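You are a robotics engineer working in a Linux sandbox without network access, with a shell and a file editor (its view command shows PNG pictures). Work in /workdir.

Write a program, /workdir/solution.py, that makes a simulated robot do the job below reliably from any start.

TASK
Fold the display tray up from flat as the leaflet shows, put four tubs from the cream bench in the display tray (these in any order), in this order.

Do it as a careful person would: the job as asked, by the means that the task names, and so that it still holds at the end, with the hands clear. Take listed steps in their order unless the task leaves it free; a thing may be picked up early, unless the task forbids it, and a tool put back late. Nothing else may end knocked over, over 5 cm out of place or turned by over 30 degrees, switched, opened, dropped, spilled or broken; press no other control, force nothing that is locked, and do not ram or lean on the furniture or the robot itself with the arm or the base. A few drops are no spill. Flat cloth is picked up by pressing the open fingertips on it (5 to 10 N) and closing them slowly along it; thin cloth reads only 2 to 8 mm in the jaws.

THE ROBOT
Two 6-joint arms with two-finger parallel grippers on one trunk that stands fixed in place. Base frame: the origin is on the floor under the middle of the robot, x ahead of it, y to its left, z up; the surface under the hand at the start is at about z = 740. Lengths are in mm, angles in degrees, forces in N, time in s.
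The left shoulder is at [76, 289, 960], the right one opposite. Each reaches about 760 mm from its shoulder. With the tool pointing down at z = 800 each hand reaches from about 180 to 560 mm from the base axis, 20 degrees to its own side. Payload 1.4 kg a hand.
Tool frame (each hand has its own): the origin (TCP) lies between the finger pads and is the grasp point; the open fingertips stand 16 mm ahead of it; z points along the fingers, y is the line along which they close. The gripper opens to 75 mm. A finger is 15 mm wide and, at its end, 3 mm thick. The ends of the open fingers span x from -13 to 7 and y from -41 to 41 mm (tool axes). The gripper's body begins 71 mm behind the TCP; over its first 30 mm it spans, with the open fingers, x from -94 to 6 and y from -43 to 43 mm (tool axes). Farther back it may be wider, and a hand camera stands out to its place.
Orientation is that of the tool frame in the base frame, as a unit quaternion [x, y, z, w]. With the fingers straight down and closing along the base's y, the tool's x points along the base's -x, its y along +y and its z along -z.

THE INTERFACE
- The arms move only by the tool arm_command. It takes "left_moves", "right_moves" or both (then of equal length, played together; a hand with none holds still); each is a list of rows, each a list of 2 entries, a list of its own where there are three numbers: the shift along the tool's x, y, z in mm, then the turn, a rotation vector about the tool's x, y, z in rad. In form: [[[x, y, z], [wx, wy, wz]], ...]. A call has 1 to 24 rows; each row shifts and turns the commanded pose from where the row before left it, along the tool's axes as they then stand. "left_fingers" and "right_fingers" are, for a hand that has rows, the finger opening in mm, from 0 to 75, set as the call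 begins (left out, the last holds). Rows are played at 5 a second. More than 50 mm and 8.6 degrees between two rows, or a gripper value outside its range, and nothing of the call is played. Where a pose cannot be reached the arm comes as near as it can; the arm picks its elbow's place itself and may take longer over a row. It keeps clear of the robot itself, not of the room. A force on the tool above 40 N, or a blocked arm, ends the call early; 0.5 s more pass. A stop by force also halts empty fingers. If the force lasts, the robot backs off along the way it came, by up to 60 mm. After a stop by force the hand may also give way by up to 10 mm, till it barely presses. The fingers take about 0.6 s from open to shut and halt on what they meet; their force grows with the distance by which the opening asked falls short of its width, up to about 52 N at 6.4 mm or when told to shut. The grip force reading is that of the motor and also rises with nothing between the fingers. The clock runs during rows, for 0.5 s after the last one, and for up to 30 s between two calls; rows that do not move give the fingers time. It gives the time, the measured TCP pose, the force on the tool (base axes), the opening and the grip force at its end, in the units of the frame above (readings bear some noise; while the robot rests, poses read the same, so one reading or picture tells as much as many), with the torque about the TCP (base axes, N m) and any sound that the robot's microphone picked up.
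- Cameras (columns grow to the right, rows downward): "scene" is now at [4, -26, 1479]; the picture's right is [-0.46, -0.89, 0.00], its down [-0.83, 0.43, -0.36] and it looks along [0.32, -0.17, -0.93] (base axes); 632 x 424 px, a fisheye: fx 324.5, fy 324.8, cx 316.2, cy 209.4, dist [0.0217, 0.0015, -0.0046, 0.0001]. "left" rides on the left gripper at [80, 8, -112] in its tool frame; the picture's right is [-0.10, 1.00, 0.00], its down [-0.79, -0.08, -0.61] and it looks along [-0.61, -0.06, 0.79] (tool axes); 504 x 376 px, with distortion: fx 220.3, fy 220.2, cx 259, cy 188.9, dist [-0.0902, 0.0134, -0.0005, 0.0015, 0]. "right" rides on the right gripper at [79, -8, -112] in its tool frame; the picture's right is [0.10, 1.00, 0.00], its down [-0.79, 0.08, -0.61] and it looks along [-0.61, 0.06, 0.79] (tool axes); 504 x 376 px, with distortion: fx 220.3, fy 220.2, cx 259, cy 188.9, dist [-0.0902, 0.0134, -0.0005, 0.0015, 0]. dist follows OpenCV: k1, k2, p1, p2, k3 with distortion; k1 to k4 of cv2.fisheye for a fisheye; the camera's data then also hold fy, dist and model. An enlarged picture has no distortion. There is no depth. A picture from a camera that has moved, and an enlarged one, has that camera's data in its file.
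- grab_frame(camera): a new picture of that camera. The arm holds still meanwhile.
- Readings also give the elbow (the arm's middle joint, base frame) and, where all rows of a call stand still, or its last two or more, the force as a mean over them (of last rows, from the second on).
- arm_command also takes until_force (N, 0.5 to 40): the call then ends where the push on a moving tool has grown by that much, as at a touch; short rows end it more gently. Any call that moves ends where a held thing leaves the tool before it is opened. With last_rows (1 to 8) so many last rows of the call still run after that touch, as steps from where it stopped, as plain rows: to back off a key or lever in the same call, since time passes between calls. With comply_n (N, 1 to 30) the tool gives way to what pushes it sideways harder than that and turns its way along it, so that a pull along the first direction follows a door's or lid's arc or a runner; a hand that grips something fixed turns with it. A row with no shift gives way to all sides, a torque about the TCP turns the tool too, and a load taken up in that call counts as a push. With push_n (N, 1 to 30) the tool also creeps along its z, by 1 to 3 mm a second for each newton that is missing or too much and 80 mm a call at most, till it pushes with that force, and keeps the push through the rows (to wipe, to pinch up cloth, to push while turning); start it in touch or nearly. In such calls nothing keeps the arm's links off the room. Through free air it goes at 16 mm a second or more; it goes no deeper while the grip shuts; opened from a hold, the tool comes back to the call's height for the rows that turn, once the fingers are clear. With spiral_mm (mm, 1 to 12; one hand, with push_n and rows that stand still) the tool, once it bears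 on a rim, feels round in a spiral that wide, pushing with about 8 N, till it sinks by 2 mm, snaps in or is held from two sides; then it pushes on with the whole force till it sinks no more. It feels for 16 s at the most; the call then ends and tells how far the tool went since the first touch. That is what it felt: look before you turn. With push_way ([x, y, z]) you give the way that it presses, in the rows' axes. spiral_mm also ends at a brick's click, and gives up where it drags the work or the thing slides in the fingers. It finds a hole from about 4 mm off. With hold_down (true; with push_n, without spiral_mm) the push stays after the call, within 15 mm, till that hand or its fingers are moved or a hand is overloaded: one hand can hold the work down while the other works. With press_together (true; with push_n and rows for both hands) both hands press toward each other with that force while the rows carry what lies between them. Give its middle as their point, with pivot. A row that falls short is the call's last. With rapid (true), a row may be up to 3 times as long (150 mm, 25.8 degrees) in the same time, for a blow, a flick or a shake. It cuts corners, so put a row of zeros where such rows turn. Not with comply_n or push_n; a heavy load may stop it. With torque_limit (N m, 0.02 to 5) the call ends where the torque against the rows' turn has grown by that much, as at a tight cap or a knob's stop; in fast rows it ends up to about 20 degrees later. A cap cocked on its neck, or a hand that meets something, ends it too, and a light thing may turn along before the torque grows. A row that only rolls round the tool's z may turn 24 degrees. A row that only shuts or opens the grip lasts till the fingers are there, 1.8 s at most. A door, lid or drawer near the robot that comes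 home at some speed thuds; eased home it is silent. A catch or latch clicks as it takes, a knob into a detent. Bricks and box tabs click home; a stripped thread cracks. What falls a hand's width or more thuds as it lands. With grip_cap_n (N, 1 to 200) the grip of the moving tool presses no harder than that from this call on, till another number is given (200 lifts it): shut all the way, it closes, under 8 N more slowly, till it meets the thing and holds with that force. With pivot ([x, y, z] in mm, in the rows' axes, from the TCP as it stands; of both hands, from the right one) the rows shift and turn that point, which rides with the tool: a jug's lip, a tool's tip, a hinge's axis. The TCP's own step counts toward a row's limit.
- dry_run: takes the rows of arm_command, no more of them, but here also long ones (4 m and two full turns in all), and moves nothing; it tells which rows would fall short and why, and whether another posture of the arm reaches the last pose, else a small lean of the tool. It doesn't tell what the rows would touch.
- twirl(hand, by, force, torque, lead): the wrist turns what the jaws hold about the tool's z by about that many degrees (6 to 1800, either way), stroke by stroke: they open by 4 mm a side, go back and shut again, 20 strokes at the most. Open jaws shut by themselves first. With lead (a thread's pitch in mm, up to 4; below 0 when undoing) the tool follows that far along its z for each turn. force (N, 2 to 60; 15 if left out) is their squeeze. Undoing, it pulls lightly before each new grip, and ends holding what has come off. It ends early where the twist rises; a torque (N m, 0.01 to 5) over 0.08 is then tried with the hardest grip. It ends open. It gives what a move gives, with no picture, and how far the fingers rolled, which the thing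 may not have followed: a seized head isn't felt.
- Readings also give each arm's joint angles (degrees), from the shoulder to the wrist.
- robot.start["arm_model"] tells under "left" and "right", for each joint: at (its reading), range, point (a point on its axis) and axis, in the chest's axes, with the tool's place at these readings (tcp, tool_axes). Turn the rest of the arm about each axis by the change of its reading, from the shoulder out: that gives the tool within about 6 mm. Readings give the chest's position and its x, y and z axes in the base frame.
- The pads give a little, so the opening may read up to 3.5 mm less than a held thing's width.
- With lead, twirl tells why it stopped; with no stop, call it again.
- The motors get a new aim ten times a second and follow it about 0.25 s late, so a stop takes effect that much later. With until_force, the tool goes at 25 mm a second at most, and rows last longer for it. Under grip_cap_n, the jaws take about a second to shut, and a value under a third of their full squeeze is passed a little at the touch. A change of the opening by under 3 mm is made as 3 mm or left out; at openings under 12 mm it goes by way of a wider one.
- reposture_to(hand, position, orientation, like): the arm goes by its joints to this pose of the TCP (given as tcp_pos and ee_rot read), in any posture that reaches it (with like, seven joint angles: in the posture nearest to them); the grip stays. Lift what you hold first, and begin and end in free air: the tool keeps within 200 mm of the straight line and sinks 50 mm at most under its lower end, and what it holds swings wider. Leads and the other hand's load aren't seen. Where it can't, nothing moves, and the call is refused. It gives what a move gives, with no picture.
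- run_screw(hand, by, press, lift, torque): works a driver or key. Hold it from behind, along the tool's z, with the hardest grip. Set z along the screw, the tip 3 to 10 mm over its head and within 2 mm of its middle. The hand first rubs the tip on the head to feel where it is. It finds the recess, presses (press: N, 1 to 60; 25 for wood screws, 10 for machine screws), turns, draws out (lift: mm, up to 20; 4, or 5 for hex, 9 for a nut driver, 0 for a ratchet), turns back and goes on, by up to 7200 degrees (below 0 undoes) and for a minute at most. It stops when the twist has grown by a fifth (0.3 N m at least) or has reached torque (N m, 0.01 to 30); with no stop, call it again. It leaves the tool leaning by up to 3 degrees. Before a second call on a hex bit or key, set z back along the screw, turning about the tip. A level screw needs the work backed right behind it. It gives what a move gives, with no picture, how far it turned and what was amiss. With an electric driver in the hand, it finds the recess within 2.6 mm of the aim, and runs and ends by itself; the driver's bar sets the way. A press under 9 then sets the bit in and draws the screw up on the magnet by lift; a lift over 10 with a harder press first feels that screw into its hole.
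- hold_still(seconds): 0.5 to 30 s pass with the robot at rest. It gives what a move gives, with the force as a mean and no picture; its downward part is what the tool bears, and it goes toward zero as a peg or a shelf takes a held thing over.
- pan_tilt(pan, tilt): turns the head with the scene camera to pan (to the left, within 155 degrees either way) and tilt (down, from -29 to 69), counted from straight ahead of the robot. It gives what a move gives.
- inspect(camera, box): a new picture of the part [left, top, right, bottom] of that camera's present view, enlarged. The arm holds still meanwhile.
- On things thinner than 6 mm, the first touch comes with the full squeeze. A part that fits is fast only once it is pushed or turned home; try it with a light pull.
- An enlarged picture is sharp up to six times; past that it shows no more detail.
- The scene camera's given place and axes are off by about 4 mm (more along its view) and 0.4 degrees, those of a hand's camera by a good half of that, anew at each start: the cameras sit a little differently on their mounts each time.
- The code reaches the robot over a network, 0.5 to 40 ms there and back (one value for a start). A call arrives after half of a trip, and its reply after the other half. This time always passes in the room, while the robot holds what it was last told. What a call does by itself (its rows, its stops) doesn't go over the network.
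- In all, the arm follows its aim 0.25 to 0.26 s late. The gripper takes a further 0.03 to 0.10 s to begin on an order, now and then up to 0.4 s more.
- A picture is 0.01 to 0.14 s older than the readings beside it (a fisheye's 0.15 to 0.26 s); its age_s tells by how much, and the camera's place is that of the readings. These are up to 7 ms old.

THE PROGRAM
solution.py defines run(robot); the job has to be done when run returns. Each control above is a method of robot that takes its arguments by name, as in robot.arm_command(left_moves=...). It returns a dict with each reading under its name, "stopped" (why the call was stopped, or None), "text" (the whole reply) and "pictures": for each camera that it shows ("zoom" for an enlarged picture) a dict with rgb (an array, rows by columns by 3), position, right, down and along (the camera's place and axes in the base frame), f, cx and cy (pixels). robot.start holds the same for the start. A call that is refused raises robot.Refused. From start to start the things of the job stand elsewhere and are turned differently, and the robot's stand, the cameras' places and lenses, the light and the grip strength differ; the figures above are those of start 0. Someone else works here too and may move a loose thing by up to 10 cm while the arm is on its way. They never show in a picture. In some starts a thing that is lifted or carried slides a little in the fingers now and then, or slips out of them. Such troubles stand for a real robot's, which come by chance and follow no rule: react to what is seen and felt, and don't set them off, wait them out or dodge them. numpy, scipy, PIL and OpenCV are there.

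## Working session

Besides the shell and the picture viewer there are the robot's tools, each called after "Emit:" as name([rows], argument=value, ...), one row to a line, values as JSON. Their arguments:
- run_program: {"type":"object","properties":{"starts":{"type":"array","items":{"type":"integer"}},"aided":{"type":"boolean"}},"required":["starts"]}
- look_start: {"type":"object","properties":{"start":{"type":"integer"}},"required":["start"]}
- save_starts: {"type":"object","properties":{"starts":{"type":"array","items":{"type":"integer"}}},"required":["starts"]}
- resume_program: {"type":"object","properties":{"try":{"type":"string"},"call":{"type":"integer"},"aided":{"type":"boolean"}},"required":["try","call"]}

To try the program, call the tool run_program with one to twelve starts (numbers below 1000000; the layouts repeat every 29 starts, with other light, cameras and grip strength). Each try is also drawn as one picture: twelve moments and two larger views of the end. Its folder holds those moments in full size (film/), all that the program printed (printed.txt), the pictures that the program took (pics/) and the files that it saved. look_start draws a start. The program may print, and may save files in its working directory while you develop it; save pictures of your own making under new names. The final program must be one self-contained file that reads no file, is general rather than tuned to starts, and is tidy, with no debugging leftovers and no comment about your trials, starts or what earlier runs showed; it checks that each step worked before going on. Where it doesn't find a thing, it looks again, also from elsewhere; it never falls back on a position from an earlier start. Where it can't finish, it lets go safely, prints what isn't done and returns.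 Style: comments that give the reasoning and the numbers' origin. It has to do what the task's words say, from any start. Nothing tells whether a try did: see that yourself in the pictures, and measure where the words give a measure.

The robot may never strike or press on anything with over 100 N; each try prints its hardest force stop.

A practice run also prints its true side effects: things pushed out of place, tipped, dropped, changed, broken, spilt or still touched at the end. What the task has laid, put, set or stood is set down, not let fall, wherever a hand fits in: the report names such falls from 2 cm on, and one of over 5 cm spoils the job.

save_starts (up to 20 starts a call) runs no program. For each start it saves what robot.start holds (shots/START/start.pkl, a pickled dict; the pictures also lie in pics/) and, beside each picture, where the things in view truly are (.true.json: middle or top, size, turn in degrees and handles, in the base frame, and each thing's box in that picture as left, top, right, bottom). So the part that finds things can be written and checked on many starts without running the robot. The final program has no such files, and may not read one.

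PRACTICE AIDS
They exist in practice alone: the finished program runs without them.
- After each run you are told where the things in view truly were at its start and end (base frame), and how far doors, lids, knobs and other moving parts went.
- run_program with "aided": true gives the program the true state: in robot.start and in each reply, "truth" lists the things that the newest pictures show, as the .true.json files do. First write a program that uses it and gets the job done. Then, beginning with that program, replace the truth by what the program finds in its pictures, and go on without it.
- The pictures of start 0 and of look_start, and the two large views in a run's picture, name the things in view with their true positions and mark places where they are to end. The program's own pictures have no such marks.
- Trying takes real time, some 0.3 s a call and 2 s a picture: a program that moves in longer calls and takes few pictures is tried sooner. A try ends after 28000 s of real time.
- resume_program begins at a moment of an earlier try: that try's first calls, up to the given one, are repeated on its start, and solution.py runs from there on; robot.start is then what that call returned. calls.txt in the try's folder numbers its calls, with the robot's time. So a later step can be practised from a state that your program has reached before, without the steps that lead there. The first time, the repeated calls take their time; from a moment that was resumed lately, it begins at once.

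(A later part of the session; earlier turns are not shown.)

```bash
cd /workdir; sed -n 1,420p fin/c_job.py
```

```text
# ---------------------------------------------------------------- looking

class Lookout:
    """Finds the tray and the tubs, and keeps the belief in step with the pictures."""

    # Head pan and tilt, and where the left hand waits (the right one mirrors it). The first
    # view shows the whole bench past the arms; the others uncover what those hid.
    VIEWS = [((0, 60), (230, 430, 980)), ((25, 55), (90, 540, 1010)), ((-25, 55), (330, 150, 1000))]
    SLOT = 36.0  # a tub this far off both axes has 23 mm to the next and 18 mm to the walls

    def __init__(self, robot, hands, belief):
        self.robot, self.hands, self.belief = robot, hands, belief
        self.gaze = self.scene = self.bench = None
        self.tubs, self.filled, self.free = [], [], []

    def picture(self, camera):
        return self.robot.grab_frame(camera=camera)["pictures"][camera]

    def enlarged(self, camera, pic, point, half):
        """The square, half mm each way, round a point in that camera's present picture."""
        height, width = pic["rgb"].shape[:2]
        size = np.clip(half * pic["f"] / norm(point - pic["position"]), 20, height / 2 - 1)
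        middle = np.clip(project(pic, point), size, [width - size, height - size])
        box = [int(v) for v in (*(middle - size), *(middle + size))]
        return self.robot.inspect(camera=camera, box=box)["pictures"]["zoom"]

    def close_up(self, point, half):
        return self.enlarged("scene", self.scene, point, half)

    def from_hand(self, hand):
        """Pictures lag the readings, so the hand first stands still for a row."""
        self.hands.play({hand: [self.hands.meant[hand]]})
        return self.picture(hand)

    def tray_from(self, hand):
        return self.belief.see_tray(self.from_hand(hand), hand, self.hands.reading(hand))

    def confirm_tray(self, hand):
        """Refines the tray's pose from close by, and notices if it has been moved."""
        self.belief.set_pose(self.belief.centre, self.belief.yaw, 3)
        if not self.tray_from(hand) and not self.belief.see_tray(self.tray_close_up()):
            raise Interrupted("the tray is not where it was")

    def tray_astray(self, pic):
        """An arm may hide card, but it cannot make any show 8 mm outside the tray's outline."""
        view = TopView(self.belief.corrected(pic))
        known = cv2.dilate(view.cover(panel_bodies(self.belief.tray)), disc(2))
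        known |= cv2.dilate((orangeness(view.rgb) > 0.5).astype("u1"), disc(5))  # the tubs' labels
        near = (norm(view.places - self.belief.centre) < 220) & (self.bench.leaflet > 0)
        self.astray = (view.teal & near & (known == 0)).sum()
        return self.astray > 40  # cells: a strip 4 mm wide along one wall

    def tray_close_up(self):
        return self.close_up(on_bench(self.belief.centre), 235)

    def tubs_from(self, hand, around):
        pic = self.from_hand(hand)
        return find_tubs(self.belief.corrected(pic, hand, self.hands.reading(hand)), around, 130)

    def angle_of(self, name, hand, lowest, highest):
        """The angle of a wall or an ear, by the head's camera or else the hand's; None if unseen."""
        angles = np.arange(lowest, highest, 1.0)
        middle = panel_bodies(self.belief.tray)[list(PANELS).index(name)].mean(0)
        seen = self.belief.measure_hinge(self.belief.corrected(self.close_up(middle, 110)), name, angles)
        if not seen:
            pic = self.belief.corrected(self.from_hand(hand), hand, self.hands.reading(hand))
            seen = self.belief.measure_hinge(pic, name, angles)
        return self.belief.hinge(*name) if seen else None

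    def park(self, place=VIEWS[0][1]):
        self.hands.swing({hand: Aim(np.multiply(place, [1.0, SIDE[hand], 1]), DOWN) for hand in HANDS})

    def survey(self, ends_begun, complete):
        """Looks for the tray and all four tubs, from one view after another till they are seen."""
        self.tubs, self.filled, tray_seen = [], [], False
        for gaze, place in self.VIEWS:
            self.park(place)
            if gaze != self.gaze:
                self.gaze = gaze
                self.robot.pan_tilt(pan=gaze[0], tilt=gaze[1])
                self.robot.hold_still(seconds=0.5)
            self.scene = self.picture("scene")
            if not tray_seen:
                tray_seen = self.locate_tray(ends_begun, complete)
                if tray_seen and complete:
                    self.look_into_tray()
            if tray_seen:
                self.locate_tubs(complete)
                if len(self.tubs) + len(self.filled) >= 4:
                    return
        if not tray_seen:
            raise Unfinished("the tray is nowhere to be seen")

    def locate_tray(self, ends_begun, complete):
        belief = self.belief
        view = TopView(belief.corrected(self.scene))
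        for search in (False, True) if self.bench else (True,):
            if search and not belief.search_tray(view):
                return False
            belief.set_pose(belief.centre, belief.yaw, 12 if search else 6)
            for end in ends_begun:
                belief.classify_end(view, end)
            if belief.see_tray(self.tray_close_up(), least=0.3 if complete else 0.5):
                self.bench = self.bench or BenchMap(view, view.cover(panel_bodies(belief.tray)))
                if search or not (complete and self.tray_astray(self.scene)):
                    return True
        return False

    def locate_tubs(self, complete):
        for tub in find_tubs(self.belief.corrected(self.scene), (450, 0), 600):
            new = all(norm(tub - other) > TUB_RADIUS for other in self.tubs)
            if new and not (complete and self.in_tray(tub)) and self.bench.to_edge(tub[None])[0] > -20:
                self.tubs.append(tub)

    def look_into_tray(self):
        """A tub 15 mm off its slot is in the next one's way, and so counts as still to be placed."""
        centre, turn = self.belief.centre, rot_z(self.belief.yaw)[:2, :2]
        slots = centre + grid((0, 0), self.SLOT, 2 * self.SLOT) @ turn.T
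        lids = find_lids(self.belief.corrected(self.close_up(on_bench(centre, 60), 130)), centre)
        lids = [lid for lid in lids if self.in_tray(lid)]
        for lid in lids:
            (self.filled if len(lids) == 4 or norm(slots - lid).min() < 15 else self.tubs).append(lid)
        self.free = [slot for slot in slots if all(norm(slot - lid) > 15 for lid in self.filled)]

    def in_tray(self, place):
        return np.abs((place - self.belief.centre) @ rot_z(self.belief.yaw)[:2, :2]).max() < WALL_CREASE

    def calibrate(self):
        """Each hand looks at the flat blank from four poses that spread its joints widely."""
        hands, belief = self.hands, self.belief
        looks = [((-70, 60, 160), 0, 0, 0), ((-30, 90, 125), -70, -20, 0),
                 ((-100, 60, 115), -50, 0, -25), ((0, 30, 125), 45, -20, -10)]
        for hand in HANDS:
            sign, good, tips_seen = SIDE[hand], 0, False
            for shift, yaw, sideways, forward in looks:
                p = on_bench(belief.centre) + np.multiply(shift, [1, sign, 1])
                R = rot_x(sideways * sign) @ rot_y(forward) @ rot_z(yaw * sign) @ DOWN
                easy = np.array([360, 200 * sign, p[2]])  # the middle of the hand's reach
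                aims = (Aim(p + (easy - p) * u, R) for u in np.linspace(0, 1, 21))
                aim = next((aim for aim in aims if hands.reaches(hand, [aim], 4)), None)
                if aim is None:
                    continue
                hands.swing({hand: aim}, fingers={hand: 75})
                pic, reading = self.from_hand(hand), hands.reading(hand)
                if not tips_seen:
                    tips = self.enlarged(hand, pic, reading[0] + reading[1] @ [6, 0, TIP], 54)
                    tips_seen = belief.see_fingertips(tips, hand, reading, hands.opening(hand))
                good += belief.see_tray(pic, hand, reading)
            if good < 3:
                raise Interrupted(f"the {hand} hand did not see the blank where it was")
            hands.swing({hand: Aim(np.array([340, 260 * sign, BENCH + 200]), DOWN)})


# ---------------------------------------------------------------- moving the tubs

class Porter:
    """Carries a tub from one place to another, upright and just clear of what is in between."""

    GRIP = 66.0    # the fingertips are then 30 mm down the tub and still above the tray's walls
    HOVER = 135.0  # the open fingertips clear the lids by 39 mm

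    def __init__(self, hands, lookout, belief):
        self.hands, self.lookout, self.belief = hands, lookout, belief

    def grasp_at(self, hand, place, lean, others):
        """The cost and orientation of the best grasp here that has this lean, or None."""
        out = place - self.hands.arms[hand].turret
        options = []
        for turn in range(-60, 61, 10):
            R = rot_z(heading(out) + turn) @ rot_y(-lean) @ DOWN
            # Corners of the open fingers at the height of the lids.
            corners = [place + (R @ [x, y, 0])[:2] for x in (6, -25) for y in (-42, 42)]
            gap = min([norm(corners - other).min() - TUB_RADIUS for other in others] + [25])
            options.append((0.1 * abs(turn) + 3 * (25 - gap), R))
        for cost, R in sorted(options, key=lambda option: option[0]):
            # 10 mm either way allow for what the close look may still correct.
            aims = [Aim(on_bench(place + unit(out) * shift, height), R) for shift, height
                    in ((10, self.HOVER), (10, self.GRIP), (-10, self.GRIP))]
            if self.hands.reaches(hand, aims):
                return cost, R
        return None

    def route(self, tub, goal, R, R1, others, offset):
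        """Aims along the straight way, with the tub's foot 15 mm over what lies beneath it."""
        shares = np.linspace(0, 1, int(norm(goal - tub) / 25) + 2)
        places = tub + np.outer(shares, goal - tub)
        heights = np.full(len(places), 15.0)
        tray = np.vstack(panel_bodies(self.belief.tray))
        walls = tray[tray[:, 2] > BENCH + 8, :2]
        if len(walls):
            heights[norm(places[:, None] - walls).min(1) < 45] = WALL + CARD + 15
            heights[norm(places - self.belief.centre) < WALL_CREASE] = WALL + CARD + 15
        for other in others:
            # Over the tray only the tub passes the lids; on the bench the fingers do as well.
            heights[norm(places - other) < np.where(heights > WALL, 62, 84)] = TUB_HEIGHT + CARD + 15
        heights = maximum_filter1d(heights, 3)
        turns = [rot_z(heading((R1 @ R.T)[:, 0]) * u) for u in shares]
        return [Aim(on_bench(place, height) + turn @ offset, turn @ R)
                for place, height, turn in zip(places, heights, turns)]

    def plan(self, hand, tub, goal, others):
        """The most upright grasp that reaches all the way. Past 40 degrees the camera meets tubs."""
        plans = []
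        for lean in range(0, 41, 5):
            start = self.grasp_at(hand, tub, lean, others)
            end = start and self.grasp_at(hand, goal, lean, others)
            if end and self.hands.reaches(hand, self.route(tub, goal, start[1], end[1], others,
                                                           UP * self.GRIP)[::2]):
                plans.append((lean + start[0] + end[0], start[1], end[1]))
                if start[0] + end[0] < 10:
                    break
        return min(plans, key=lambda plan: plan[0])[1:] if plans else None

    def carry(self, wishes, floor):
        """Of the tubs and their goals, in the order wished, serves the first that a hand can."""
        for tub, goal in wishes:
            others = [other for other in self.lookout.tubs + self.lookout.filled if other is not tub]
            if any(norm(goal - other) < 2 * TUB_RADIUS + 6 for other in others):
                continue
            for hand in sorted(HANDS, key=lambda hand: norm(tub - self.hands.arms[hand].turret)):
                if self.plan(hand, tub, goal, others):
                    return self.transfer(hand, tub, goal, others, floor)
        raise Interrupted("no hand can carry a tub there")

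    def transfer(self, hand, tub, goal, others, floor):
        tub, R, R1 = self.approach(hand, tub, goal, others)
        offset = self.pick(hand, tub, R)
        route = self.route(tub, goal, R, R1, others, offset)
        try:
            self.hands.move({hand: route}, step=30)
            if self.lookout.in_tray(goal) and self.lookout.tray_astray(self.lookout.picture("scene")):
                raise Interrupted("the tray has been moved")
            self.put_down(hand, on_bench(goal, floor) + R1 @ R.T @ offset, R1)
        except Interrupted:
            if self.holds_tub(hand):
                self.take_back(hand, on_bench(tub) + offset, R)
            raise

    def approach(self, hand, tub, goal, others):
        """Hovers over the tub and looks, and follows it if it has been moved meanwhile."""
        for _ in range(4):
            plan = self.plan(hand, tub, goal, others)
            if plan is None:
                break
            self.hands.swing({hand: Aim(on_bench(tub, self.HOVER), plan[0])}, fingers={hand: 75})
            seen = [place for place in self.lookout.tubs_from(hand, tub)
                    if all(norm(place - other) > TUB_RADIUS for other in others)]
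            if not seen:
                break
            expected, tub = tub, min(seen, key=lambda place: norm(place - tub))
            if norm(tub - expected) < 10:
                return (tub, *plan)
        raise Interrupted("the tub is not where it was")

    def holds_tub(self, hand):
        return abs(self.hands.opening(hand) - (2 * TUB_RADIUS - 2)) < 6  # the pads give by 2 mm

    def pick(self, hand, tub, R):
        """Returns where the TCP is from the middle of the tub's foot."""
        hands = self.hands
        hands.move({hand: [Aim(on_bench(tub, height), R) for height in (110, self.GRIP)]}, step=15)
        hands.grip(hand, 0, force=20, rows=3)
        if not self.holds_tub(hand):
            raise Interrupted("the fingers missed the tub")
        offset = hands.pose(hand)[0] - on_bench(tub)
        return offset - R[:, 1] * (offset @ R[:, 1])  # the fingers have centred it between them

    def put_down(self, hand, p, R):
        """Lets go only with the tub pressed lightly on what it is to stand on."""
        hands = self.hands
        hands.move({hand: Aim(p + UP * 12, R)}, step=15)
        hands.move({hand: Aim(p, R, -4 * UP, (0, 0, 0))}, step=6)
        if not self.holds_tub(hand):
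            raise Interrupted("the tub has slipped out")
        hands.grip(hand, 60, rows=2)
        hands.move({hand: Aim(on_bench(p[:2], self.HOVER), R)}, step=20)

    def take_back(self, hand, p, R):
        """Returns a tub, over everything else, to the place that it came from."""
        here, turned = self.hands.pose(hand)
        high = self.GRIP + TUB_HEIGHT + 15
        self.hands.move({hand: Aim(on_bench(here[:2], high), turned)}, step=20)
        self.hands.swing({hand: Aim(on_bench(p[:2], high), R)})
        self.put_down(hand, p, R)


# ---------------------------------------------------------------- working the card

class Folder:
    """Slides, turns and folds the tray. Places are (U, V, Z) in the frame of a Side."""

    def __init__(self, hands, lookout, belief):
        self.hands, self.lookout, self.belief = hands, lookout, belief
        self.folded = set()
        self.clicks = Counter()
        self.ends_begun = set()

    def clicked(self, end):
        """Both tabs of this end were heard to go home."""
        return self.clicks[end] >= 2

    def drag(self, site, turn):
        """Slides the flat blank with both hands pressing on it; it pivots under a single one."""
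        hands, centre, press = self.hands, self.belief.centre, 12
        if abs(turn) > 2:
            # The fingertips roll and bend by 19 mm before the blank follows, and then it does
            # by four fifths. It also drifts toward the robot as it turns.
            lever = np.interp(abs(wrap(self.belief.yaw + turn / 2, 180)), (15, 50), (110, 170))
            turn = np.clip(1.25 * turn + np.degrees(19 / lever) * np.sign(turn), -48, 48)
        shift = site + [0.25 * abs(turn), 0] - centre

        def spot(hand, arm, share):
            return on_bench(centre + shift * share) + rot_z(turn * share) @ arm * SIDE[hand]

        def aim(hand, arm, share, height, force=None):
            # A hand that leans forward reaches farther: a degree for each 5 mm past 420.
            far = max(norm(spot(hand, arm, u)[:2] - hands.arms[hand].turret) for u in (0, 1))
            R = rot_x(-5 * SIDE[hand]) @ rot_y(-max(0, far - 420) / 5) @ DOWN
            return Aim(spot(hand, arm, share) + UP * height - R[:, 2] * TIP, R, force)

        def usable(arm):
            spots = np.array([spot(hand, arm, u)[:2] for hand in HANDS for u in (0, 1)])
            return self.lookout.bench.to_edge(spots).min() > 20 and all(
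                hands.reaches(hand, [aim(hand, arm, u, height) for u in (0, 1) for height in (0, 90)])
                for hand in HANDS)

        # Spots 20 mm inside the outline; the pair that lies most nearly left and right is best.
        rim = [(168, 0), (168, 30), (166, 60), (140, 102), (110, 106), (65, 110), (30, 110), (0, 110)]
        arms = [rot_z(self.belief.yaw) @ [x * sx, y * sy, 0] for x, y in rim
                for sx in (-1, 1) for sy in (-1, 1)]
        arms.sort(key=lambda arm: abs(wrap(heading(arm) + turn / 2 - 90, 360)))
        arm = next(filter(usable, arms[:10]), None)
        if arm is None:
            raise Interrupted("the hands cannot both press on the blank")
        hands.swing({hand: aim(hand, arm, 0, 90) for hand in HANDS}, fingers=dict.fromkeys(HANDS, 0))
        hands.move({hand: aim(hand, arm, 0, 12) for hand in HANDS})
        hands.move({hand: aim(hand, arm, 0, 4, -press * UP) for hand in HANDS}, step=6)

        def tip(hand):
            p, R = hands.pose(hand)
            return p + R[:, 2] * TIP

        def force(hand, share):
            # The card slides on the bench with a friction coefficient of about 0.55.
            return press * (0.55 * unit(spot(hand, arm, share + 0.01) - spot(hand, arm, share)) - UP)

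        for hand in HANDS:
            self.belief.feel_height(hand, tip(hand)[2] - BENCH, CARD)
        level = {hand: tip(hand)[2] - BENCH for hand in HANDS}
        shares = np.linspace(0, 1, int(max(abs(turn) / 4, norm(shift) / 10, 3)) + 1)
        hands.move({hand: [aim(hand, arm, u, level[hand], force(hand, u)) for u in shares]
                    for hand in HANDS}, step=38)
        self.belief.set_pose(site, self.belief.yaw + 0.7 * turn, 12)
        # Easing off where the hands have got to, not where they were sent, leaves the blank put.
        hands.move({hand: [Aim(hands.pose(hand)[0] + UP * rise, aim(hand, arm, 1, 0).R) for rise in (0, 10)]
                    for hand in HANDS}, step=12)
        hands.move({hand: aim(hand, arm, 1, 90) for hand in HANDS})

    def swivel(self, site, turn):
        """Takes an upright long wall between the fingers and slides the tray to a new pose."""
        hands, belief = self.hands, self.belief

        def path(p, R, turn, count):
            centre = on_bench(belief.centre)
            return [Aim(centre + (on_bench(site) - centre) * u + rot_z(turn * u) @ (p - centre),
                        rot_z(turn * u) @ R) for u in np.linspace(0, 1, count)]

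        def grasp(side, lean, back, along):
            return side.aim((WALL_CREASE + 5, along, 25), lean, back)

        def drawn_back(aim, distance):
            return Aim(aim.p - aim.R[:, 2] * distance, aim.R)

        def feasible(choice):
            hand, side, turn, *tilt = choice
            aims = path(*grasp(side, *tilt)[:2], turn, 7)
            return hands.reaches(hand, aims + [drawn_back(aims[0], 90), drawn_back(aims[-1], 55)], 4)

        # A quarter turn may go either way. Tilting the hand along the wall adds to its reach.
        turns = [turn, turn - 180 * np.sign(turn)] if abs(turn) > 60 else [turn]
        tilts = [(10, 20, -40), (8, 25, -45), (5, 30, -48), (2, 35, -50), (0, 42, -50)]
        choices = [(hand, Side(belief, (0, sy, 0), SIDE[hand] * flip), way, *tilt)
                   for flip in (1, -1) for tilt in tilts for hand in HANDS for way in turns
                   for sy in (-1, 1) if ("wall", sy) in self.folded]
        choice = next(filter(feasible, choices), None)
        if choice is None:
            raise Interrupted("no hand can turn the tray from there")
        hand, side, turn, *tilt = choice
        hands.swing({hand: drawn_back(grasp(side, *tilt), 90)}, fingers={hand: 44})
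        self.lookout.confirm_tray(hand)
        hands.move({hand: [drawn_back(grasp(side, *tilt), 30), grasp(side, *tilt)]}, step=15)
        hands.grip(hand, 0, force=20)
        if not 1 < hands.opening(hand) < 6:
            raise Interrupted("the fingers missed the wall")
        p, R = hands.pose(hand)
        aims = path(p + UP * 1.5, R, turn, int(max(abs(turn) / 4.5, norm(site - belief.centre) / 10)) + 3)
        try:
            hands.move({hand: aims})
        finally:
            p1, R1 = hands.pose(hand)
            belief.set_pose((p1 + R1 @ R.T @ (on_bench(belief.centre) - p))[:2],
                            belief.yaw + heading((R1 @ R.T)[:, 0]), 6)
        hands.grip(hand, 44)
        hands.move({hand: drawn_back(Aim(aims[-1].p, R1), 55)}, step=15)

    # The other hand pins the base with its shut fingertips, leaning 25 degrees away so that
    # the wrists stay apart.

    @staticmethod
    def pinning(side, press=21, outward=0):
        return side.aim((-10, 0, CARD + 1), -25, force=(outward, 0, -press))

    def pin(self, hand, side):
        hands, holder = self.hands, OTHER[hand]
        hands.swing({holder: side.aim((-10, 0, 95), -25)}, fingers={holder: 0})
        self.lookout.confirm_tray(holder)
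        hands.move({holder: side.aim((-10, 0, 12), -25)})
        hands.move({holder: [self.pinning(side, 2), self.pinning(side)]}, step=6)
```

```bash
cd /workdir; sed -n 421,830p fin/c_job.py
```

```text
        height = side.place_of(hands.pose(holder))[2]
        if height > 12:
            raise Interrupted("the holding hand did not get down to the base")
        self.belief.feel_height(holder, height, CARD - 3.3)  # the slanting fingers bend by 3.3 mm
        hands.swing({hand: side.aim((150, 0, 110), 5)}, fingers={hand: 60})
        self.lookout.confirm_tray(hand)

    def unpin(self, hand, side):
        self.hands.move({OTHER[hand]: side.aim((-10, 0, 8), -25)}, step=8)
        self.hands.move({OTHER[hand]: side.aim((-20, 0, 100), -25)})

    def lift_edge(self, hand, side, name, crease, length, press, pull):
        """Nothing gets under flat card: a fingertip presses on its edge and lifts it by friction.

        The panel springs back to a third or so of that, which leaves a gap for the next stroke."""
        hands, edge = self.hands, crease + length

        def finger(place, force=None):
            return side.aim(place, 5, force=force, offset=30)

        for attempt in range(4):
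            if length * np.sin(np.radians(self.belief.hinge(*name))) > 9:
                return
            if attempt == 3:
                raise Interrupted("the edge of the card does not come up")
            hands.move({hand: [finger((edge + 5, 0, 70)), finger((edge + 5, 0, 12))]}, fingers={hand: 60})
            hands.move({hand: finger((edge + 3, 0, 1), (0, 0, -5))}, step=5)
            level = side.place_of(hands.pose(hand), 30)[2]
            hands.move({hand: finger((edge - 1.5, 0, level), (-max(press, 10), 0, -7)),
                        OTHER[hand]: self.pinning(side, outward=press / 2)}, step=5)
            # The finger bends unseen by 0.6 mm per N, so the arc is laid from where it reads.
            touch = np.clip(side.place_of(hands.pose(hand), 30)[0], edge - 11, edge + 2)
            pivot = np.array([touch - length, 0, level])
            # Briskly, since the tip creeps across the 3 mm edge as long as it is loaded.
            hands.move({hand: [finger(pivot + length * toward(a),
                                      min(a / 12, 1) * pull * toward(a + 90) - press * toward(a))
                               for a in np.linspace(0, 56, 9)]}, step=16)
            hands.move({hand: finger(pivot + (length + 18) * toward(46)),
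                        OTHER[hand]: self.pinning(side)}, step=12)
            hands.move({hand: side.aim((edge, 0, length + 30), 15)})
            self.belief.set_hinge(name, 15, spread=12)
            if not self.lookout.tray_from(hand):
                self.belief.see_tray(self.lookout.tray_close_up())

    def fold_side(self, hand):
        side = Side.facing(self.belief, hand)
        wall = ("wall", side.outward[1])
        ears = {way: ("ear", side.outward[1], way * side.along[0]) for way in (1, -1)}
        self.pin(hand, side)
        for _ in range(3):
            if wall not in self.folded:
                self.lift_edge(hand, side, wall, WALL_CREASE, WALL, press=13, pull=6)
                self.over_fold(hand, side)
                for ear in ears.values():
                    self.belief.set_hinge(ear, -37, spread=8)
                self.check(wall, hand, expected=84, least=76)
        if wall not in self.folded:
            raise Interrupted("the long wall does not stay up")
        for way, ear in 3 * list(ears.items()):
            if ear not in self.folded:
                self.fold_ear(hand, side, way)
                self.stand_wall(hand, side)
                self.check(ear, hand, expected=85, least=72)
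        self.unpin(hand, side)

    def check(self, name, hand, expected, least):
        self.belief.set_hinge(name, expected)
        angle = self.lookout.angle_of(name, hand, 30, 112)
        if angle is not None and angle > least:
            self.folded.add(name)

    def over_fold(self, hand, side):
        """A crease rests at 0.6 times (its peak less 15 degrees): 161 leave the wall upright."""
        hands, pivot, peak = self.hands, np.array([WALL_CREASE, 0, CARD / 2]), 161

        def at(angle, force):
            # The slanting fingers first scoop up the edge; from 80 degrees their tips push the face.
            scoop = WALL * toward(angle) - 15 * toward(60) + 6 * toward(-30)
            push = 37 * toward(angle) + 4 * toward(angle - 90)
            share = np.clip((angle - 55) / 25, 0, 1)
            return side.aim(pivot + scoop + (push - scoop) * share, 30, force=force * toward(angle + 90))

        hands.shut(hand)
        hands.move({hand: [side.aim((145, 0, 75), 30), side.aim((138, 0, 10), 30)]})
        # The crease takes 5.5 N here. From 144 degrees the ears meet the end flaps and have to
        # bend back, which takes up to 22 N.
        hands.move({hand: [at(25, 0), *(at(a, 5.5) for a in range(30, 141, 10)), at(148, 12), at(157, 22)]},
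                   step=8)
        angle = 157
        for _ in range(4):
            u, _, z = side.place_of(hands.pose(hand)) - pivot
            missing = peak - np.degrees(np.arctan2(z, u)) % 360
            if missing < 1.2:
                break
            angle += min(0.7 * missing, 4)
            hands.move({hand: at(angle, 22 + 1.1 * (angle - 157))}, step=4)
        hands.move({hand: [*(at(a, 0) for a in range(150, 79, -10)), side.aim((125, 0, 90), 30)]}, step=12)

    def fold_ear(self, hand, side, way):
        """Sweeps the far (1) or near (-1) ear from bent back to 150 degrees; it rests near 85."""
        def at(angle, height=15, force=0):
            def by_angle(*values):
                return np.interp(angle, (0, 90, 150), values)

            c, _, s = toward(angle)
            radius, crease = by_angle(52, 54, 47), by_angle(90, 85, 78)
            # The fingers meet the ear's top edge, 33 mm above their tips, and so ahead of them.
            # Leaning back gives reach for the far ear, and for the near one it stands the
            # fingers' slanting side upright, which would else ride up over the ear.
            if way > 0:
                back, lead = far_lean, 3 + 33 * np.tan(np.radians(far_lean))
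            else:
                back, lead = np.interp(angle, (20, 70), (0, 20)), np.interp(angle, (20, 70), (28, 13))
            lead *= np.interp(angle, (-80, -10), (0, 1))
            return side.aim((crease - radius * s, way * (EAR_CREASE + radius * c + lead), height),
                            by_angle(20, 12, 8), back - side.stretch, force * np.array([-c, -way * s, 0]))

        # Past 44 degrees of lean the hand's camera would meet the bench.
        for far_lean in range(20, 45, 3):
            if self.hands.reaches(hand, [at(angle, force=1.5) for angle in range(-20, 81, 20)], 4):
                break
        self.hands.move({hand: [at(-80, 90), at(-80)]}, fingers={hand: 0})
        self.hands.move({hand: [at(angle, force=1.5) for angle in range(-70, 151, 10)]}, step=12)
        self.hands.move({hand: [at(130), at(120, 50), at(120, 95)]}, step=15)

    def stand_wall(self, hand, side):
        """Folding an ear drags its wall outward; a push to just past upright undoes that."""
        self.hands.move({hand: [side.aim((125, 0, 95), 25), side.aim((115, 0, 30), 25)]})
        self.hands.move({hand: side.aim((86, 0, 30), 25, force=(-4, 0, 0))}, step=8)
        self.hands.move({hand: [side.aim((112, 0, 32), 25), side.aim((135, 0, 100), 25)]}, step=20)
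        self.belief.set_hinge(("wall", side.outward[1]), 84, spread=2)

    def fold_end(self, hand):
        side = Side.facing(self.belief, hand)
        end = side.outward[0]
        self.ends_begun.add(end)
        self.pin(hand, side)
        heard = self.hands.clicks
        try:
            if self.belief.hinge("outer", end) > 80:
                self.hands.move({hand: [side.aim((84.5, 0, height), 0) for height in (100, 17)]},
                                step=15, fingers={hand: 36})
            else:
                if self.belief.hinge("top", end) < 25:
                    self.lift_edge(hand, side, ("outer", end), END_CREASE, FLAP, press=6, pull=2.5)
                    self.raise_end(hand, side)
                    self.bend_end(hand, side)
                else:
                    self.raise_bent_end(hand, side)
                self.roll_over(hand, side)
            self.tuck(hand, side)
            self.press_home(hand, side)
        finally:
            self.clicks[end] += self.hands.clicks - heard
        self.unpin(hand, side)

    def raise_end(self, hand, side):
        """Scoops up the whole end flap, as a long wall, till it stands against the ears."""
        pivot = np.array([END_CREASE, 0, CARD / 2])

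        def at(angle, force):
            scoop = FLAP * toward(angle) - 12 * toward(65) + 6 * toward(-25)
            push = 78 * toward(angle) + 4 * toward(angle - 90)
            share = np.clip((angle - 55) / 25, 0, 1)
            return side.aim(pivot + scoop + (push - scoop) * share, np.interp(angle, (50, 90), (25, 50)),
                            force=force * toward(angle + 90))

        self.hands.shut(hand)
        self.hands.move({hand: [side.aim((212, 0, 100), 25), side.aim((208, 0, 20), 25)]})
        self.hands.move({hand: [side.aim((202, 0, 6.5), 25), at(10, 0)]}, step=8)
        self.hands.move({hand: [at(angle, 2.5) for angle in np.linspace(15, 90, 12)]}, step=12)

    # An end is rolled with the fingers 40 mm apart and leaning outward by 50 degrees. The upper
    # one then lies on the inner wall, and the lower one keeps the outer wall from swinging out.

    def bend_end(self, hand, side):
        """The fingers part while the upper one keeps its spot on the flap and bends it inward."""
        fold = np.array([86, 0, WALL + CARD])
        arc = [side.aim(fold + 28 * toward(a) + 4 * toward(a - 90), 50, force=8 * toward(a + 90), offset=-20)
               for a in range(95, 146, 10)]
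        self.hands.move({hand: arc}, step=38, fingers={hand: 40})
        # That has pushed the ears in by 20 degrees, and the flap would trap them there. So it is
        # drawn outward on its way down, which lets them spring back under the top strip.
        for angle, lean in ((74, 25), (78, 5)):
            self.insist({hand: self.propping(side, angle, lean, 40, push=-2)})

    @staticmethod
    def propping(side, angle, lean, opening, push=5):
        """The lower finger against the outer wall, when that stands at this angle."""
        place = [END_CREASE, 0, CARD / 2] + 38 * toward(angle) + 2 * toward(angle - 90)
        return side.aim(place, lean, force=push * toward(angle + 90), offset=opening / 2)

    def raise_bent_end(self, hand, side):
        """An end that has sprung back half rolled would only crumple under a push from above.

        So the wide open fingers straddle it, and the lower one stands the outer wall up."""
        outer = self.belief.hinge("outer", side.outward[0])
        beside = [END_CREASE, 0, CARD / 2] + WALL * toward(outer) + 10 * toward(-50)
        self.hands.move({hand: [side.aim(beside + up * toward(40), 50, offset=37.5) for up in (70, -8)]},
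                        step=20, fingers={hand: 75})
        self.hands.move({hand: [self.propping(side, a, 50, 75) for a in np.linspace(outer, 89, 6)]}, step=6)
        for opening in (63, 51, 40):
            self.insist({hand: self.propping(side, 88, 50, opening)}, fingers={hand: opening})

    def roll_over(self, hand, side):
        """The hand rights itself about the lower fingertip, then sweeps the inner wall down.

        The fingers grip the card so well that a pinch at a wide angle would lock and pull
        the top strip open. So they close only as fast as the inner wall comes round."""
        self.insist({hand: self.propping(side, 86, 0, 40, push=3.5)})
        # The holder eases off, lest the two hands work against each other through the tray.
        for opening, place, force in ((34, (61, 0, 25), (3, 0, -3)), (26, (68, 0, 17), (4, 0, -3))):
            self.insist({hand: side.aim(place, 0, force=force, offset=-opening / 2),
                         OTHER[hand]: self.pinning(side, 12)}, step=6, fingers={hand: opening})
            if side.place_of(self.hands.pose(hand))[2] > place[2] + 10:
                raise Interrupted("the inner wall has jammed on the ears")

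    def insist(self, aims, **options):
        """Card that brushes both fingers counts as held, and its leaving them ends the call."""
        for _ in range(3):
            with suppress(Slipped):
                return self.hands.move(aims, **options)
        raise Interrupted("the end wall keeps slipping from the fingers")

    def tuck(self, hand, side):
        """Pinches the two walls together, then strokes down till the tabs click into their slots."""
        hands, heard = self.hands, self.hands.clicks
        for squeeze in (19, 24, 19, 28):
            # Outer wall, ear and inner wall make 9.5 mm, and the grip grows by 8 N for each mm
            # that the opening falls short of that. 40 N drag the tabs over the base to their slots.
            self.insist({hand: [side.aim((84.5, 0, 17), 0)] * 5}, fingers={hand: 4.3})
            if not 6 < hands.opening(hand) < 12:
                raise Interrupted("the end wall did not close over the ears")
            # The gripper locks itself, so it has to let go before it can hold more lightly.
            u, _, z = side.place_of(hands.pose(hand))
            with suppress(Slipped):
                hands.grip(hand, 13, rows=3)
            hands.grip(hand, 0, force=squeeze, rows=3)
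            # Under a push of about the grip, the outer finger slides down its wall, and the
            # inner one takes its wall along.
            for down in (squeeze - 6, squeeze):
                if hands.opening(hand) < 9.9 and hands.clicks < heard + 2:
                    hands.move({hand: [side.aim((u, 0, z - 3), 0, force=(0, 0, -down))] * 2}, step=5)
            hands.move({hand: side.aim(side.place_of(hands.pose(hand)), 0)}, step=5)
            with suppress(Slipped):
                hands.grip(hand, 26)
            if hands.clicks >= heard + 2:
                break
            self.insist({hand: side.aim((84.5, 0, 17), 0)}, step=8)
        self.insist({hand: side.aim((84, 0, 100), 0)}, step=15)

    def press_home(self, hand, side):
        """10 N on the fold seat the tabs; with much more the fingertips slide off it."""
        hands = self.hands
        hands.shut(hand)
        hands.move({hand: [side.aim((83, 0, height), 0) for height in (90, 60)]}, step=15)
        hands.move({hand: [side.aim((83, 0, WALL + 4), 0, force=(0, 0, -f)) for f in (2, 6, 10, 10)]}, step=4)
        hands.move({hand: [side.aim((83, 0, 62), 0), side.aim((100, 0, 110), 5)]}, step=15)


# ---------------------------------------------------------------- the job

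class Job:
    """Chooses each next step from what was last seen."""

    # Tries allowed for each kind of step: two or three times as many as it needs.
    TRIES = {"calibrate": 3, "stand_aside": 12, "drag": 10, "fold_side": 6, "swivel": 5,
             "fold_end": 10, "stand_in_tray": 12}
    # At the near ears the hand's camera is 232 mm nearer than the tray's middle, and the robot's
    # stand keeps it 188 mm off.
    NEAREST = 420

    def __init__(self, robot):
        chest = np.array(robot.start["chest position"], float)
        arms = {hand: Arm(robot.start["arm_model"][hand], chest) for hand in HANDS}
        self.belief = belief = Belief(arms)
        self.hands = hands = Hands(robot, arms, belief)
        self.lookout = lookout = Lookout(robot, hands, belief)
        self.porter, self.folder = Porter(hands, lookout, belief), Folder(hands, lookout, belief)
        self.site, self.tries = None, Counter()

    def work(self):
        while True:
            self.lookout.survey(self.folder.ends_begun, self.folder.clicked(-1) and self.folder.clicked(1))
            step, *details = self.next_step()
            if step is None:
                return
            self.tries[step.__name__] += 1
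            if self.tries[step.__name__] > self.TRIES[step.__name__]:
                raise Unfinished(f"{step.__name__} did not succeed")
            try:
                step(*details)
            except Interrupted as reason:
                print(f"{step.__name__} was interrupted: {reason}")
                self.back_off()

    def end_locked(self, end):
        return self.folder.clicked(end) and self.belief.hinge("outer", end) > 80

    def tray_complete(self):
        return self.end_locked(-1) and self.end_locked(1)

    def side_folded(self, sy):
        return {("wall", sy), ("ear", sy, -1), ("ear", sy, 1)} <= self.folder.folded

    def next_step(self):
        belief, lookout, folder = self.belief, self.lookout, self.folder
        if self.site is None:
            return (self.calibrate,)
        if self.tray_complete():
            if len(lookout.filled) == 4:
                return (None,)
            return (self.stand_in_tray,)
        for tub in lookout.tubs:
            if self.room_at(tub[None])[0] < 0:
                return self.stand_aside, tub
        # The long walls face left and right at a yaw of 0, and the ends at 90 degrees.
        sides_done = self.side_folded(-1) and self.side_folded(1)
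        turn = wrap((90 if sides_done else 0) - belief.yaw, 180)
        slack = 1.7 if folder.folded else 1  # once begun, the tray is not shifted for a trifle
        too_near = not sides_done and belief.centre[0] < self.NEAREST
        if too_near or norm(belief.centre - self.site) > 18 * slack or abs(turn) > 7 * slack:
            return folder.swivel if folder.folded else folder.drag, self.site, turn
        for hand in HANDS:
            sx, sy, _ = Side.facing(belief, hand).outward
            if not sides_done and not self.side_folded(sy):
                return folder.fold_side, hand
            if sides_done and not self.end_locked(sx):
                return folder.fold_end, hand

    def calibrate(self):
        for hand in HANDS:
            self.hands.settle(hand)
        self.lookout.calibrate()
        self.site = self.choose_site()

    def choose_site(self):
        """Within the patch where both hands reach all their poses, the place with most room."""
        bench = self.lookout.bench
        places = grid((440, 0), 75, 5)
        places = places[(places[:, 0] >= self.NEAREST + 10) & (places[:, 0] < 475)]
        # The base (88 mm) and the fingers at the flaps' ends (205 mm) need the bench under them.
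        room = np.min([bench.to_edge(places) - 88, bench.to_leaflet(places) - 205,
                       *(bench.to_edge(places + [0, y]) - 10 for y in (-205, 205))], axis=0)
        return places[np.argmax(np.minimum(room, 35) - 0.3 * norm(places - (440, 0)))]

    def room_at(self, places):
        """How far tubs would be from what the turning blank and the folding hands sweep.

        The blank reaches 205 mm from its middle and a hand at its ends 270; to these come a
        tub's radius and some 40 mm for the scatter of the slides."""
        beside = (np.abs(places - self.site) - [150, 335]).max(1)
        return np.minimum(distance_to_segment(places, self.belief.centre, self.site) - 275, beside)

    def stand_aside(self, tub):
        bench, places = self.lookout.bench, grid((400, 0), 520, 10)
        good = (self.room_at(places) > 15) & (bench.to_edge(places) > 45) & (bench.to_leaflet(places) > 70)
        for other in self.lookout.tubs:
            good &= (norm(places - other) > 100) | (other is tub)
        places = places[good]
        # Near by, and where a hand reaches it upright: 280 to 430 mm from its turret.
        reach = np.min([norm(places - arm.turret) for arm in self.hands.arms.values()], axis=0)
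        cost = norm(places - tub) + 2 * np.maximum(np.abs(reach - 355) - 75, 0)
        self.porter.carry([(tub, place) for place in places[np.argsort(cost)[:60:6]]], floor=0)

    def stand_in_tray(self):
        """The nearest tub goes first, and the far slots are filled before the near ones."""
        lookout = self.lookout
        if not lookout.tubs:
            raise Interrupted("no other tub is seen standing on the bench")
        tubs = sorted(lookout.tubs, key=lambda place: norm(place - self.belief.centre))
        self.porter.carry([(tub, slot) for tub in tubs for slot in
                           sorted(lookout.free, key=lambda slot: norm(slot - tub) - 1.5 * slot[0])], CARD)

    def back_off(self):
        """Lets go of whatever the fingers pinch and draws both hands up out of the work."""
        hands = self.hands
        for hand in sorted(HANDS, key=lambda hand: -hands.opening(hand)):
            for _ in range(3):
                try:
                    if 1 < hands.opening(hand) < 58:
                        hands.grip(hand, 60, rows=2)
                    p, R = hands.pose(hand)
                    if p[2] < BENCH + 130:
                        p = p - 20 * R[:, 2]
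                        hands.move({hand: [Aim(p, R), Aim(on_bench(p[:2], 135), R)]}, step=15)
                    break
                except Interrupted:
                    continue
            hands.settle(hand)

    def report(self):
        """What is still to do."""
        left = [f"long wall {i} and its ears" for i, sy in ((1, -1), (2, 1)) if not self.side_folded(sy)]
        left += [f"end wall {i}" for i, end in ((1, -1), (2, 1)) if not self.end_locked(end)]
        return ", ".join(left + [f"{4 - len(self.lookout.filled)} of the tubs"])


def run(robot):
    job = Job(robot)
    try:
        job.work()
        print("Done: the tray is folded and locked, and the four tubs stand in it.")
    except (Unfinished, Interrupted, robot.Refused) as reason:
        job.back_off()
        print(f"Stopped, because {reason}. Not done: {job.report()}.")
```

```bash
cd /workdir; ls; ls runs | tail -15; ls runs/062_start18; cat dev/hooks.py; cat mk.py; cat sm.py
```

```text
astray.py
cal.py
cal2.py
cal24.pkl
cal27.pkl
calfit.pkl
cl.py
cl2.py
dev
drift.py
dryD.pkl
ed.py
ends.sh
fin
fin_062
geo.py
h1.py
l1.py
last.sh
lock.py
m.png
m2.png
mk.py
mk.sh
mock.py
p1.py
pics
r1.py
r2.py
r3.py
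runs
shots
sites.py
sm.py
solution.py
start0
summ.py
t.png
t.py
t1.py
tips.py
059_start6
060_start6
061_start8
062_start10
062_start13
062_start14
062_start15
062_start16
062_start17
062_start18
062_start19
062_start20
062_start21
062_start3
062_start8
104.state
166.state
186.state
228.state
239.state
290.state
334.state
350.state
367.state
38.state
383.state
399.state
415.state
5.state
51.state
64.state
77.state
86.state
95.state
calls.txt
film
film.png
log.txt
pics
printed.txt
solution.py


# ======== development hooks
import sys as _sys,pickle as _pk,time as _time,base64 as _b64,zlib as _zl
np.set_printoptions(precision=1,suppress=True,linewidth=200)
_LOG=open('log.txt','w')
def log(*a): print(*a,file=_LOG,flush=True)
def print(*a,_p=print,**k):
    _p(*a,**k)
    if 'file' not in k: log('PRINT',*a)
class Count:
    def __init__(s,r,n=0):s.r=r;s.start=r.start;s.n=n;s.Refused=r.Refused;s.truth=[];s.t=0
    def __getattr__(s,k):
        f=getattr(s.r,k)
        def g(**kw):
            s.n+=1;r=f(**kw);s.t=r.get('t',s.t)
            if r.get('pictures'):s.truth=r.get('truth',[])
            if k=='reposture_to':log('reposture',kw['hand'],np.array(r[kw['hand']+'_tcp_pos'])-kw['position'],r['stopped'])
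            return r
        return g
def _caller():
    f=_sys._getframe(2)
    while f.f_code.co_name in('play','move','swing','grip','_play','from_hand','insist','shut'):f=f.f_back
    return f.f_code.co_name
def _truth(tubs=False):
    T=JOB.hands.robot.truth;t=[t for t in T if t['name']=='display tray']
    s=' '.join('%s=%.0f'%(''.join(w[0] for w in t['name'][13:].split()),t['now']) for t in sorted(T,key=lambda t:t['name']) if abs(t.get('now',0))>1.6)
    if t:s='(%.0f,%.0f,%.0f|%.0f%s) '%(*t[0]['centre'],wrap(t[0]['yaw'],180),' tilt %s'%t[0]['tilt'] if t[0]['tilt'] else '')+s
    if tubs:s+=' tubs '+' '.join('(%.0f,%.0f,%.0f%s)'%(*t['centre'],' T%s'%t['tilt'] if t['tilt'] else '') for t in T if t['name']=='tub')
    return s
_IMS=[]
def _snap(tag,cam='scene',P=None,half=130):
    L=JOB.lookout;b=JOB.belief
    if P is None:P=on_bench(b.centre,30)
    pic=L.close_up(P,half) if cam=='scene' else L.picture(cam)
    im=cv2.resize(pic['rgb'],(300,300),interpolation=cv2.INTER_AREA)[...,::-1].copy();cv2.putText(im,tag,(4,16),0,.5,(0,0,255),2);_IMS.append(im)
    k=(len(_IMS)-1)//20;I=_IMS[20*k:];I=I+[I[0]*0]*(-len(I)%5)
    cv2.imwrite('mont%d.png'%k,np.vstack([np.hstack(I[i:i+5]) for i in range(0,len(I),5)]))
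    log('   SNAP',len(_IMS)-1,tag,_truth())
QUIET={'park','calibrate','tray_from','tubs_from','angle_of'}
_count=Counter()
def _play(self,paths,*a,_old=Hands.play,**kw):
    name=_caller();_count[name]+=1
    try:_old(self,paths,*a,**kw)
    except Interrupted as e:
        log('!!',name,e,[l for l in self.reply['text'].split('\n') if 'reach' in l or 'left the' in l]);_line(self,paths,name);_snap('!!'+name);raise
    if name not in QUIET:_line(self,paths,name)
    if name in TRACE:
        h=list(paths)[0];S=Side.facing(self.belief,h);_snap(name,P=S.point(60,0,30),half=110)
def _line(self,paths,name):
    for h in paths:
        S=Side.facing(self.belief,h);A=S.axes;p,R=self.reading(h);z=A.T@self.pose(h)[1][:,2]
        heard=[l for l in self.reply['text'].split('\n') if l.startswith('heard')]
        log('%4d %5.0f %-11s'%(self.robot.n,self.robot.t,name),h[0],S.place_of(self.pose(h)),'L',np.degrees(np.arcsin([-z[0],z[1]])).round().astype(int),'e',A.T@(p-self.meant[h][0]),'F',(A.T@self.reply[h+'_ft_force']).round().astype(int),'w',self.opening(h),self.reply[h+'_grip_force'],*heard)
Hands.play=_play
def _see(self,pic,hand=None,*a,_old=Belief.see_tray,**k):
    self.quality=(0,0);r=_old(self,pic,hand,*a,**k)
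    log('   see',hand or 'scene',bool(r),'q %.2f m %.0f'%self.quality,self.centre,'%.1f'%wrap(self.yaw,180),np.degrees(self.tray[3:]).round().astype(int) if self.tray[3:].max()>.01 else '','| T',_truth());return r
Belief.see_tray=_see
def _tips(self,*a,_old=Belief.see_fingertips):
    r=_old(self,*a)
    if not r:log('   no tips',a[1])
    return r
Belief.see_fingertips=_tips
def _angle(self,name,*a,_old=Lookout.angle_of):
    r=_old(self,name,*a);log('   angle',name,r and round(r),'| T',_truth());return r
Lookout.angle_of=_angle
def _tubs(self,hand,around,_old=Lookout.tubs_from):
    r=_old(self,hand,around);log('   tubs',hand,around,'->',*r,'| T',_truth(True).split('tubs')[1]);return r
Lookout.tubs_from=_tubs
def _locate(self,complete,_old=Lookout.locate_tubs):
    _old(self,complete);log('   found',*self.tubs,'filled',len(self.filled),'| T',_truth(True).split('tubs')[1])
Lookout.locate_tubs=_locate
def _astray(self,pic,_old=Lookout.tray_astray):
    r=_old(self,pic);log('   astray',self.astray,r);return r
Lookout.tray_astray=_astray
def _parts(j):return dict(job=j,belief=j.belief,hands=j.hands,lookout=j.lookout,folder=j.folder,porter=j.porter)
def _save(j,name):
    skip=('robot','belief','hands','lookout','folder','porter','arms','bench','scene','reply')
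    d={k:{a:v for a,v in o.__dict__.items() if a not in skip} for k,o in _parts(j).items()}
    d['reply']={k:v for k,v in j.hands.reply.items() if k not in('pictures','truth')};d['start']=j.hands.robot.model
    d['scene']={**j.lookout.scene,'rgb':np.zeros(j.lookout.scene['rgb'].shape,'u1')};B=j.lookout.bench;d['bench']=(B.edge.round().astype('i2'),B.leaflet.round().astype('i2'));d['n']=j.hands.robot.n
    open('%d.state'%d['n'],'wb').write(_zl.compress(_pk.dumps(d)))
def _next(self,_old=Job.next_step):
    _save(self,'');r=_old(self)
    log('STEP',self.hands.robot.n,'t %.0f'%self.hands.robot.t,'real %.0f'%(_time.time()-_T0),r[0] and r[0].__name__,*r[1:],'site',self.site)
    if r[0] and r[0].__name__==STOP or sum(self.tries.values())>=STEPS:raise SystemExit
    return r
Job.next_step=_next
def _init(self,robot,_old=Job.__init__):
    global JOB;JOB=self
    if not BLOB:robot.model={k:robot.start[k] for k in('arm_model','chest position')};return _old(self,robot)
    d=min((_pk.loads(_zl.decompress(_b64.b64decode(b))) for b in BLOB),key=lambda d:abs(d['reply']['t']-robot.start.get('t',0))+norm(np.subtract(d['reply']['left_joint angles'],robot.start.get('left_joint angles',0))));robot.model=d['start'];robot.start={**d['reply'],**d['start']};robot.n=d['n'];_old(self,robot)
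    for k,o in _parts(self).items():o.__dict__.update(d[k])
    L=self.lookout;L.scene=d['scene'];L.bench=B=BenchMap.__new__(BenchMap);B.edge,B.leaflet=(a.astype('f4') for a in d['bench']);B.view=TopView.__new__(TopView)
    self.tries.clear();self.folder.ends_begun=set(self.folder.ends_begun)
Job.__init__=_init
_run=run
def run(robot):
    global _T0;_T0=_time.time();robot=Count(robot)
    try:
        if 'experiment' in globals():experiment(Job(robot))
        else:_run(robot)
    except SystemExit:pass
    log('END t %.0f real %.0f'%(robot.t,_time.time()-_T0))
# python3 mk.py [final] [trace=a,b] [stop=step] [from=RUN:CALL] [exp=NAME]
import sys,base64
o=dict(a.split('=') if '=' in a else (a,1) for a in sys.argv[1:])
s=''.join(open(f'fin/{f}.py').read() for f in('a_base','b_motion','c_job'))
if 'final' not in o:
    blob=None
    if 'from' in o:blob=[base64.b64encode(open('runs/%s/%s.state'%tuple(x.split(':')),'rb').read()) for x in o['from'].split(',')]
    s+='\nTRACE=%r\nSTOP=%r\nBLOB=%r\nSTEPS=%d\n'%(o.get('trace','').split(','),o.get('stop'),blob,int(o.get('steps',99)))+open('dev/hooks.py').read()
    if 'exp' in o:s+=open(f'dev/{o["exp"]}.py').read()
compile(s,'s','exec');open('solution.py','w').write(s)
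# compact summary of the logs of run NNN
import sys,glob,re
for d in sorted(glob.glob(f'runs/{sys.argv[1]}*')):
    L=open(d+'/log.txt').read().split('\n');o=[];last=''
    for l in L:
        if l.startswith('STEP'):
            w=l.split();n=w[6];o.append(f'{w[1]}:'+{'stand_aside':'aside','stand_in_tray':'IN','fold_side':'side','fold_end':'end'}.get(n,n)+(w[7][0] if n.startswith('fold') else ''))
        elif l.startswith('!!'):o.append('['+l[3:75]+']')
        elif l.startswith('PRINT'):o.append('<'+l[6:130].replace(' was interrupted','')+'>')
        elif ' False q' in l:o.append('x'+l.split()[1][0])
        elif l.startswith('   angle'):
            m=re.search(r'\) (\S+) \|',l);o.append(m.group(1))
        elif 'no tips' in l:o.append('notips')
        elif l.startswith('END'):o.append(l)
        if 'heard' in l:o.append('h(%s:%s)'%(l.split()[2],l.split('heard: ')[1].replace('click','c').replace(', ','')))
        if 'press_home' in l:pass
        if l.startswith('   see'):last=l.split('| T')[1]
    print(d[5:],' '.join(o),'|',last)
```

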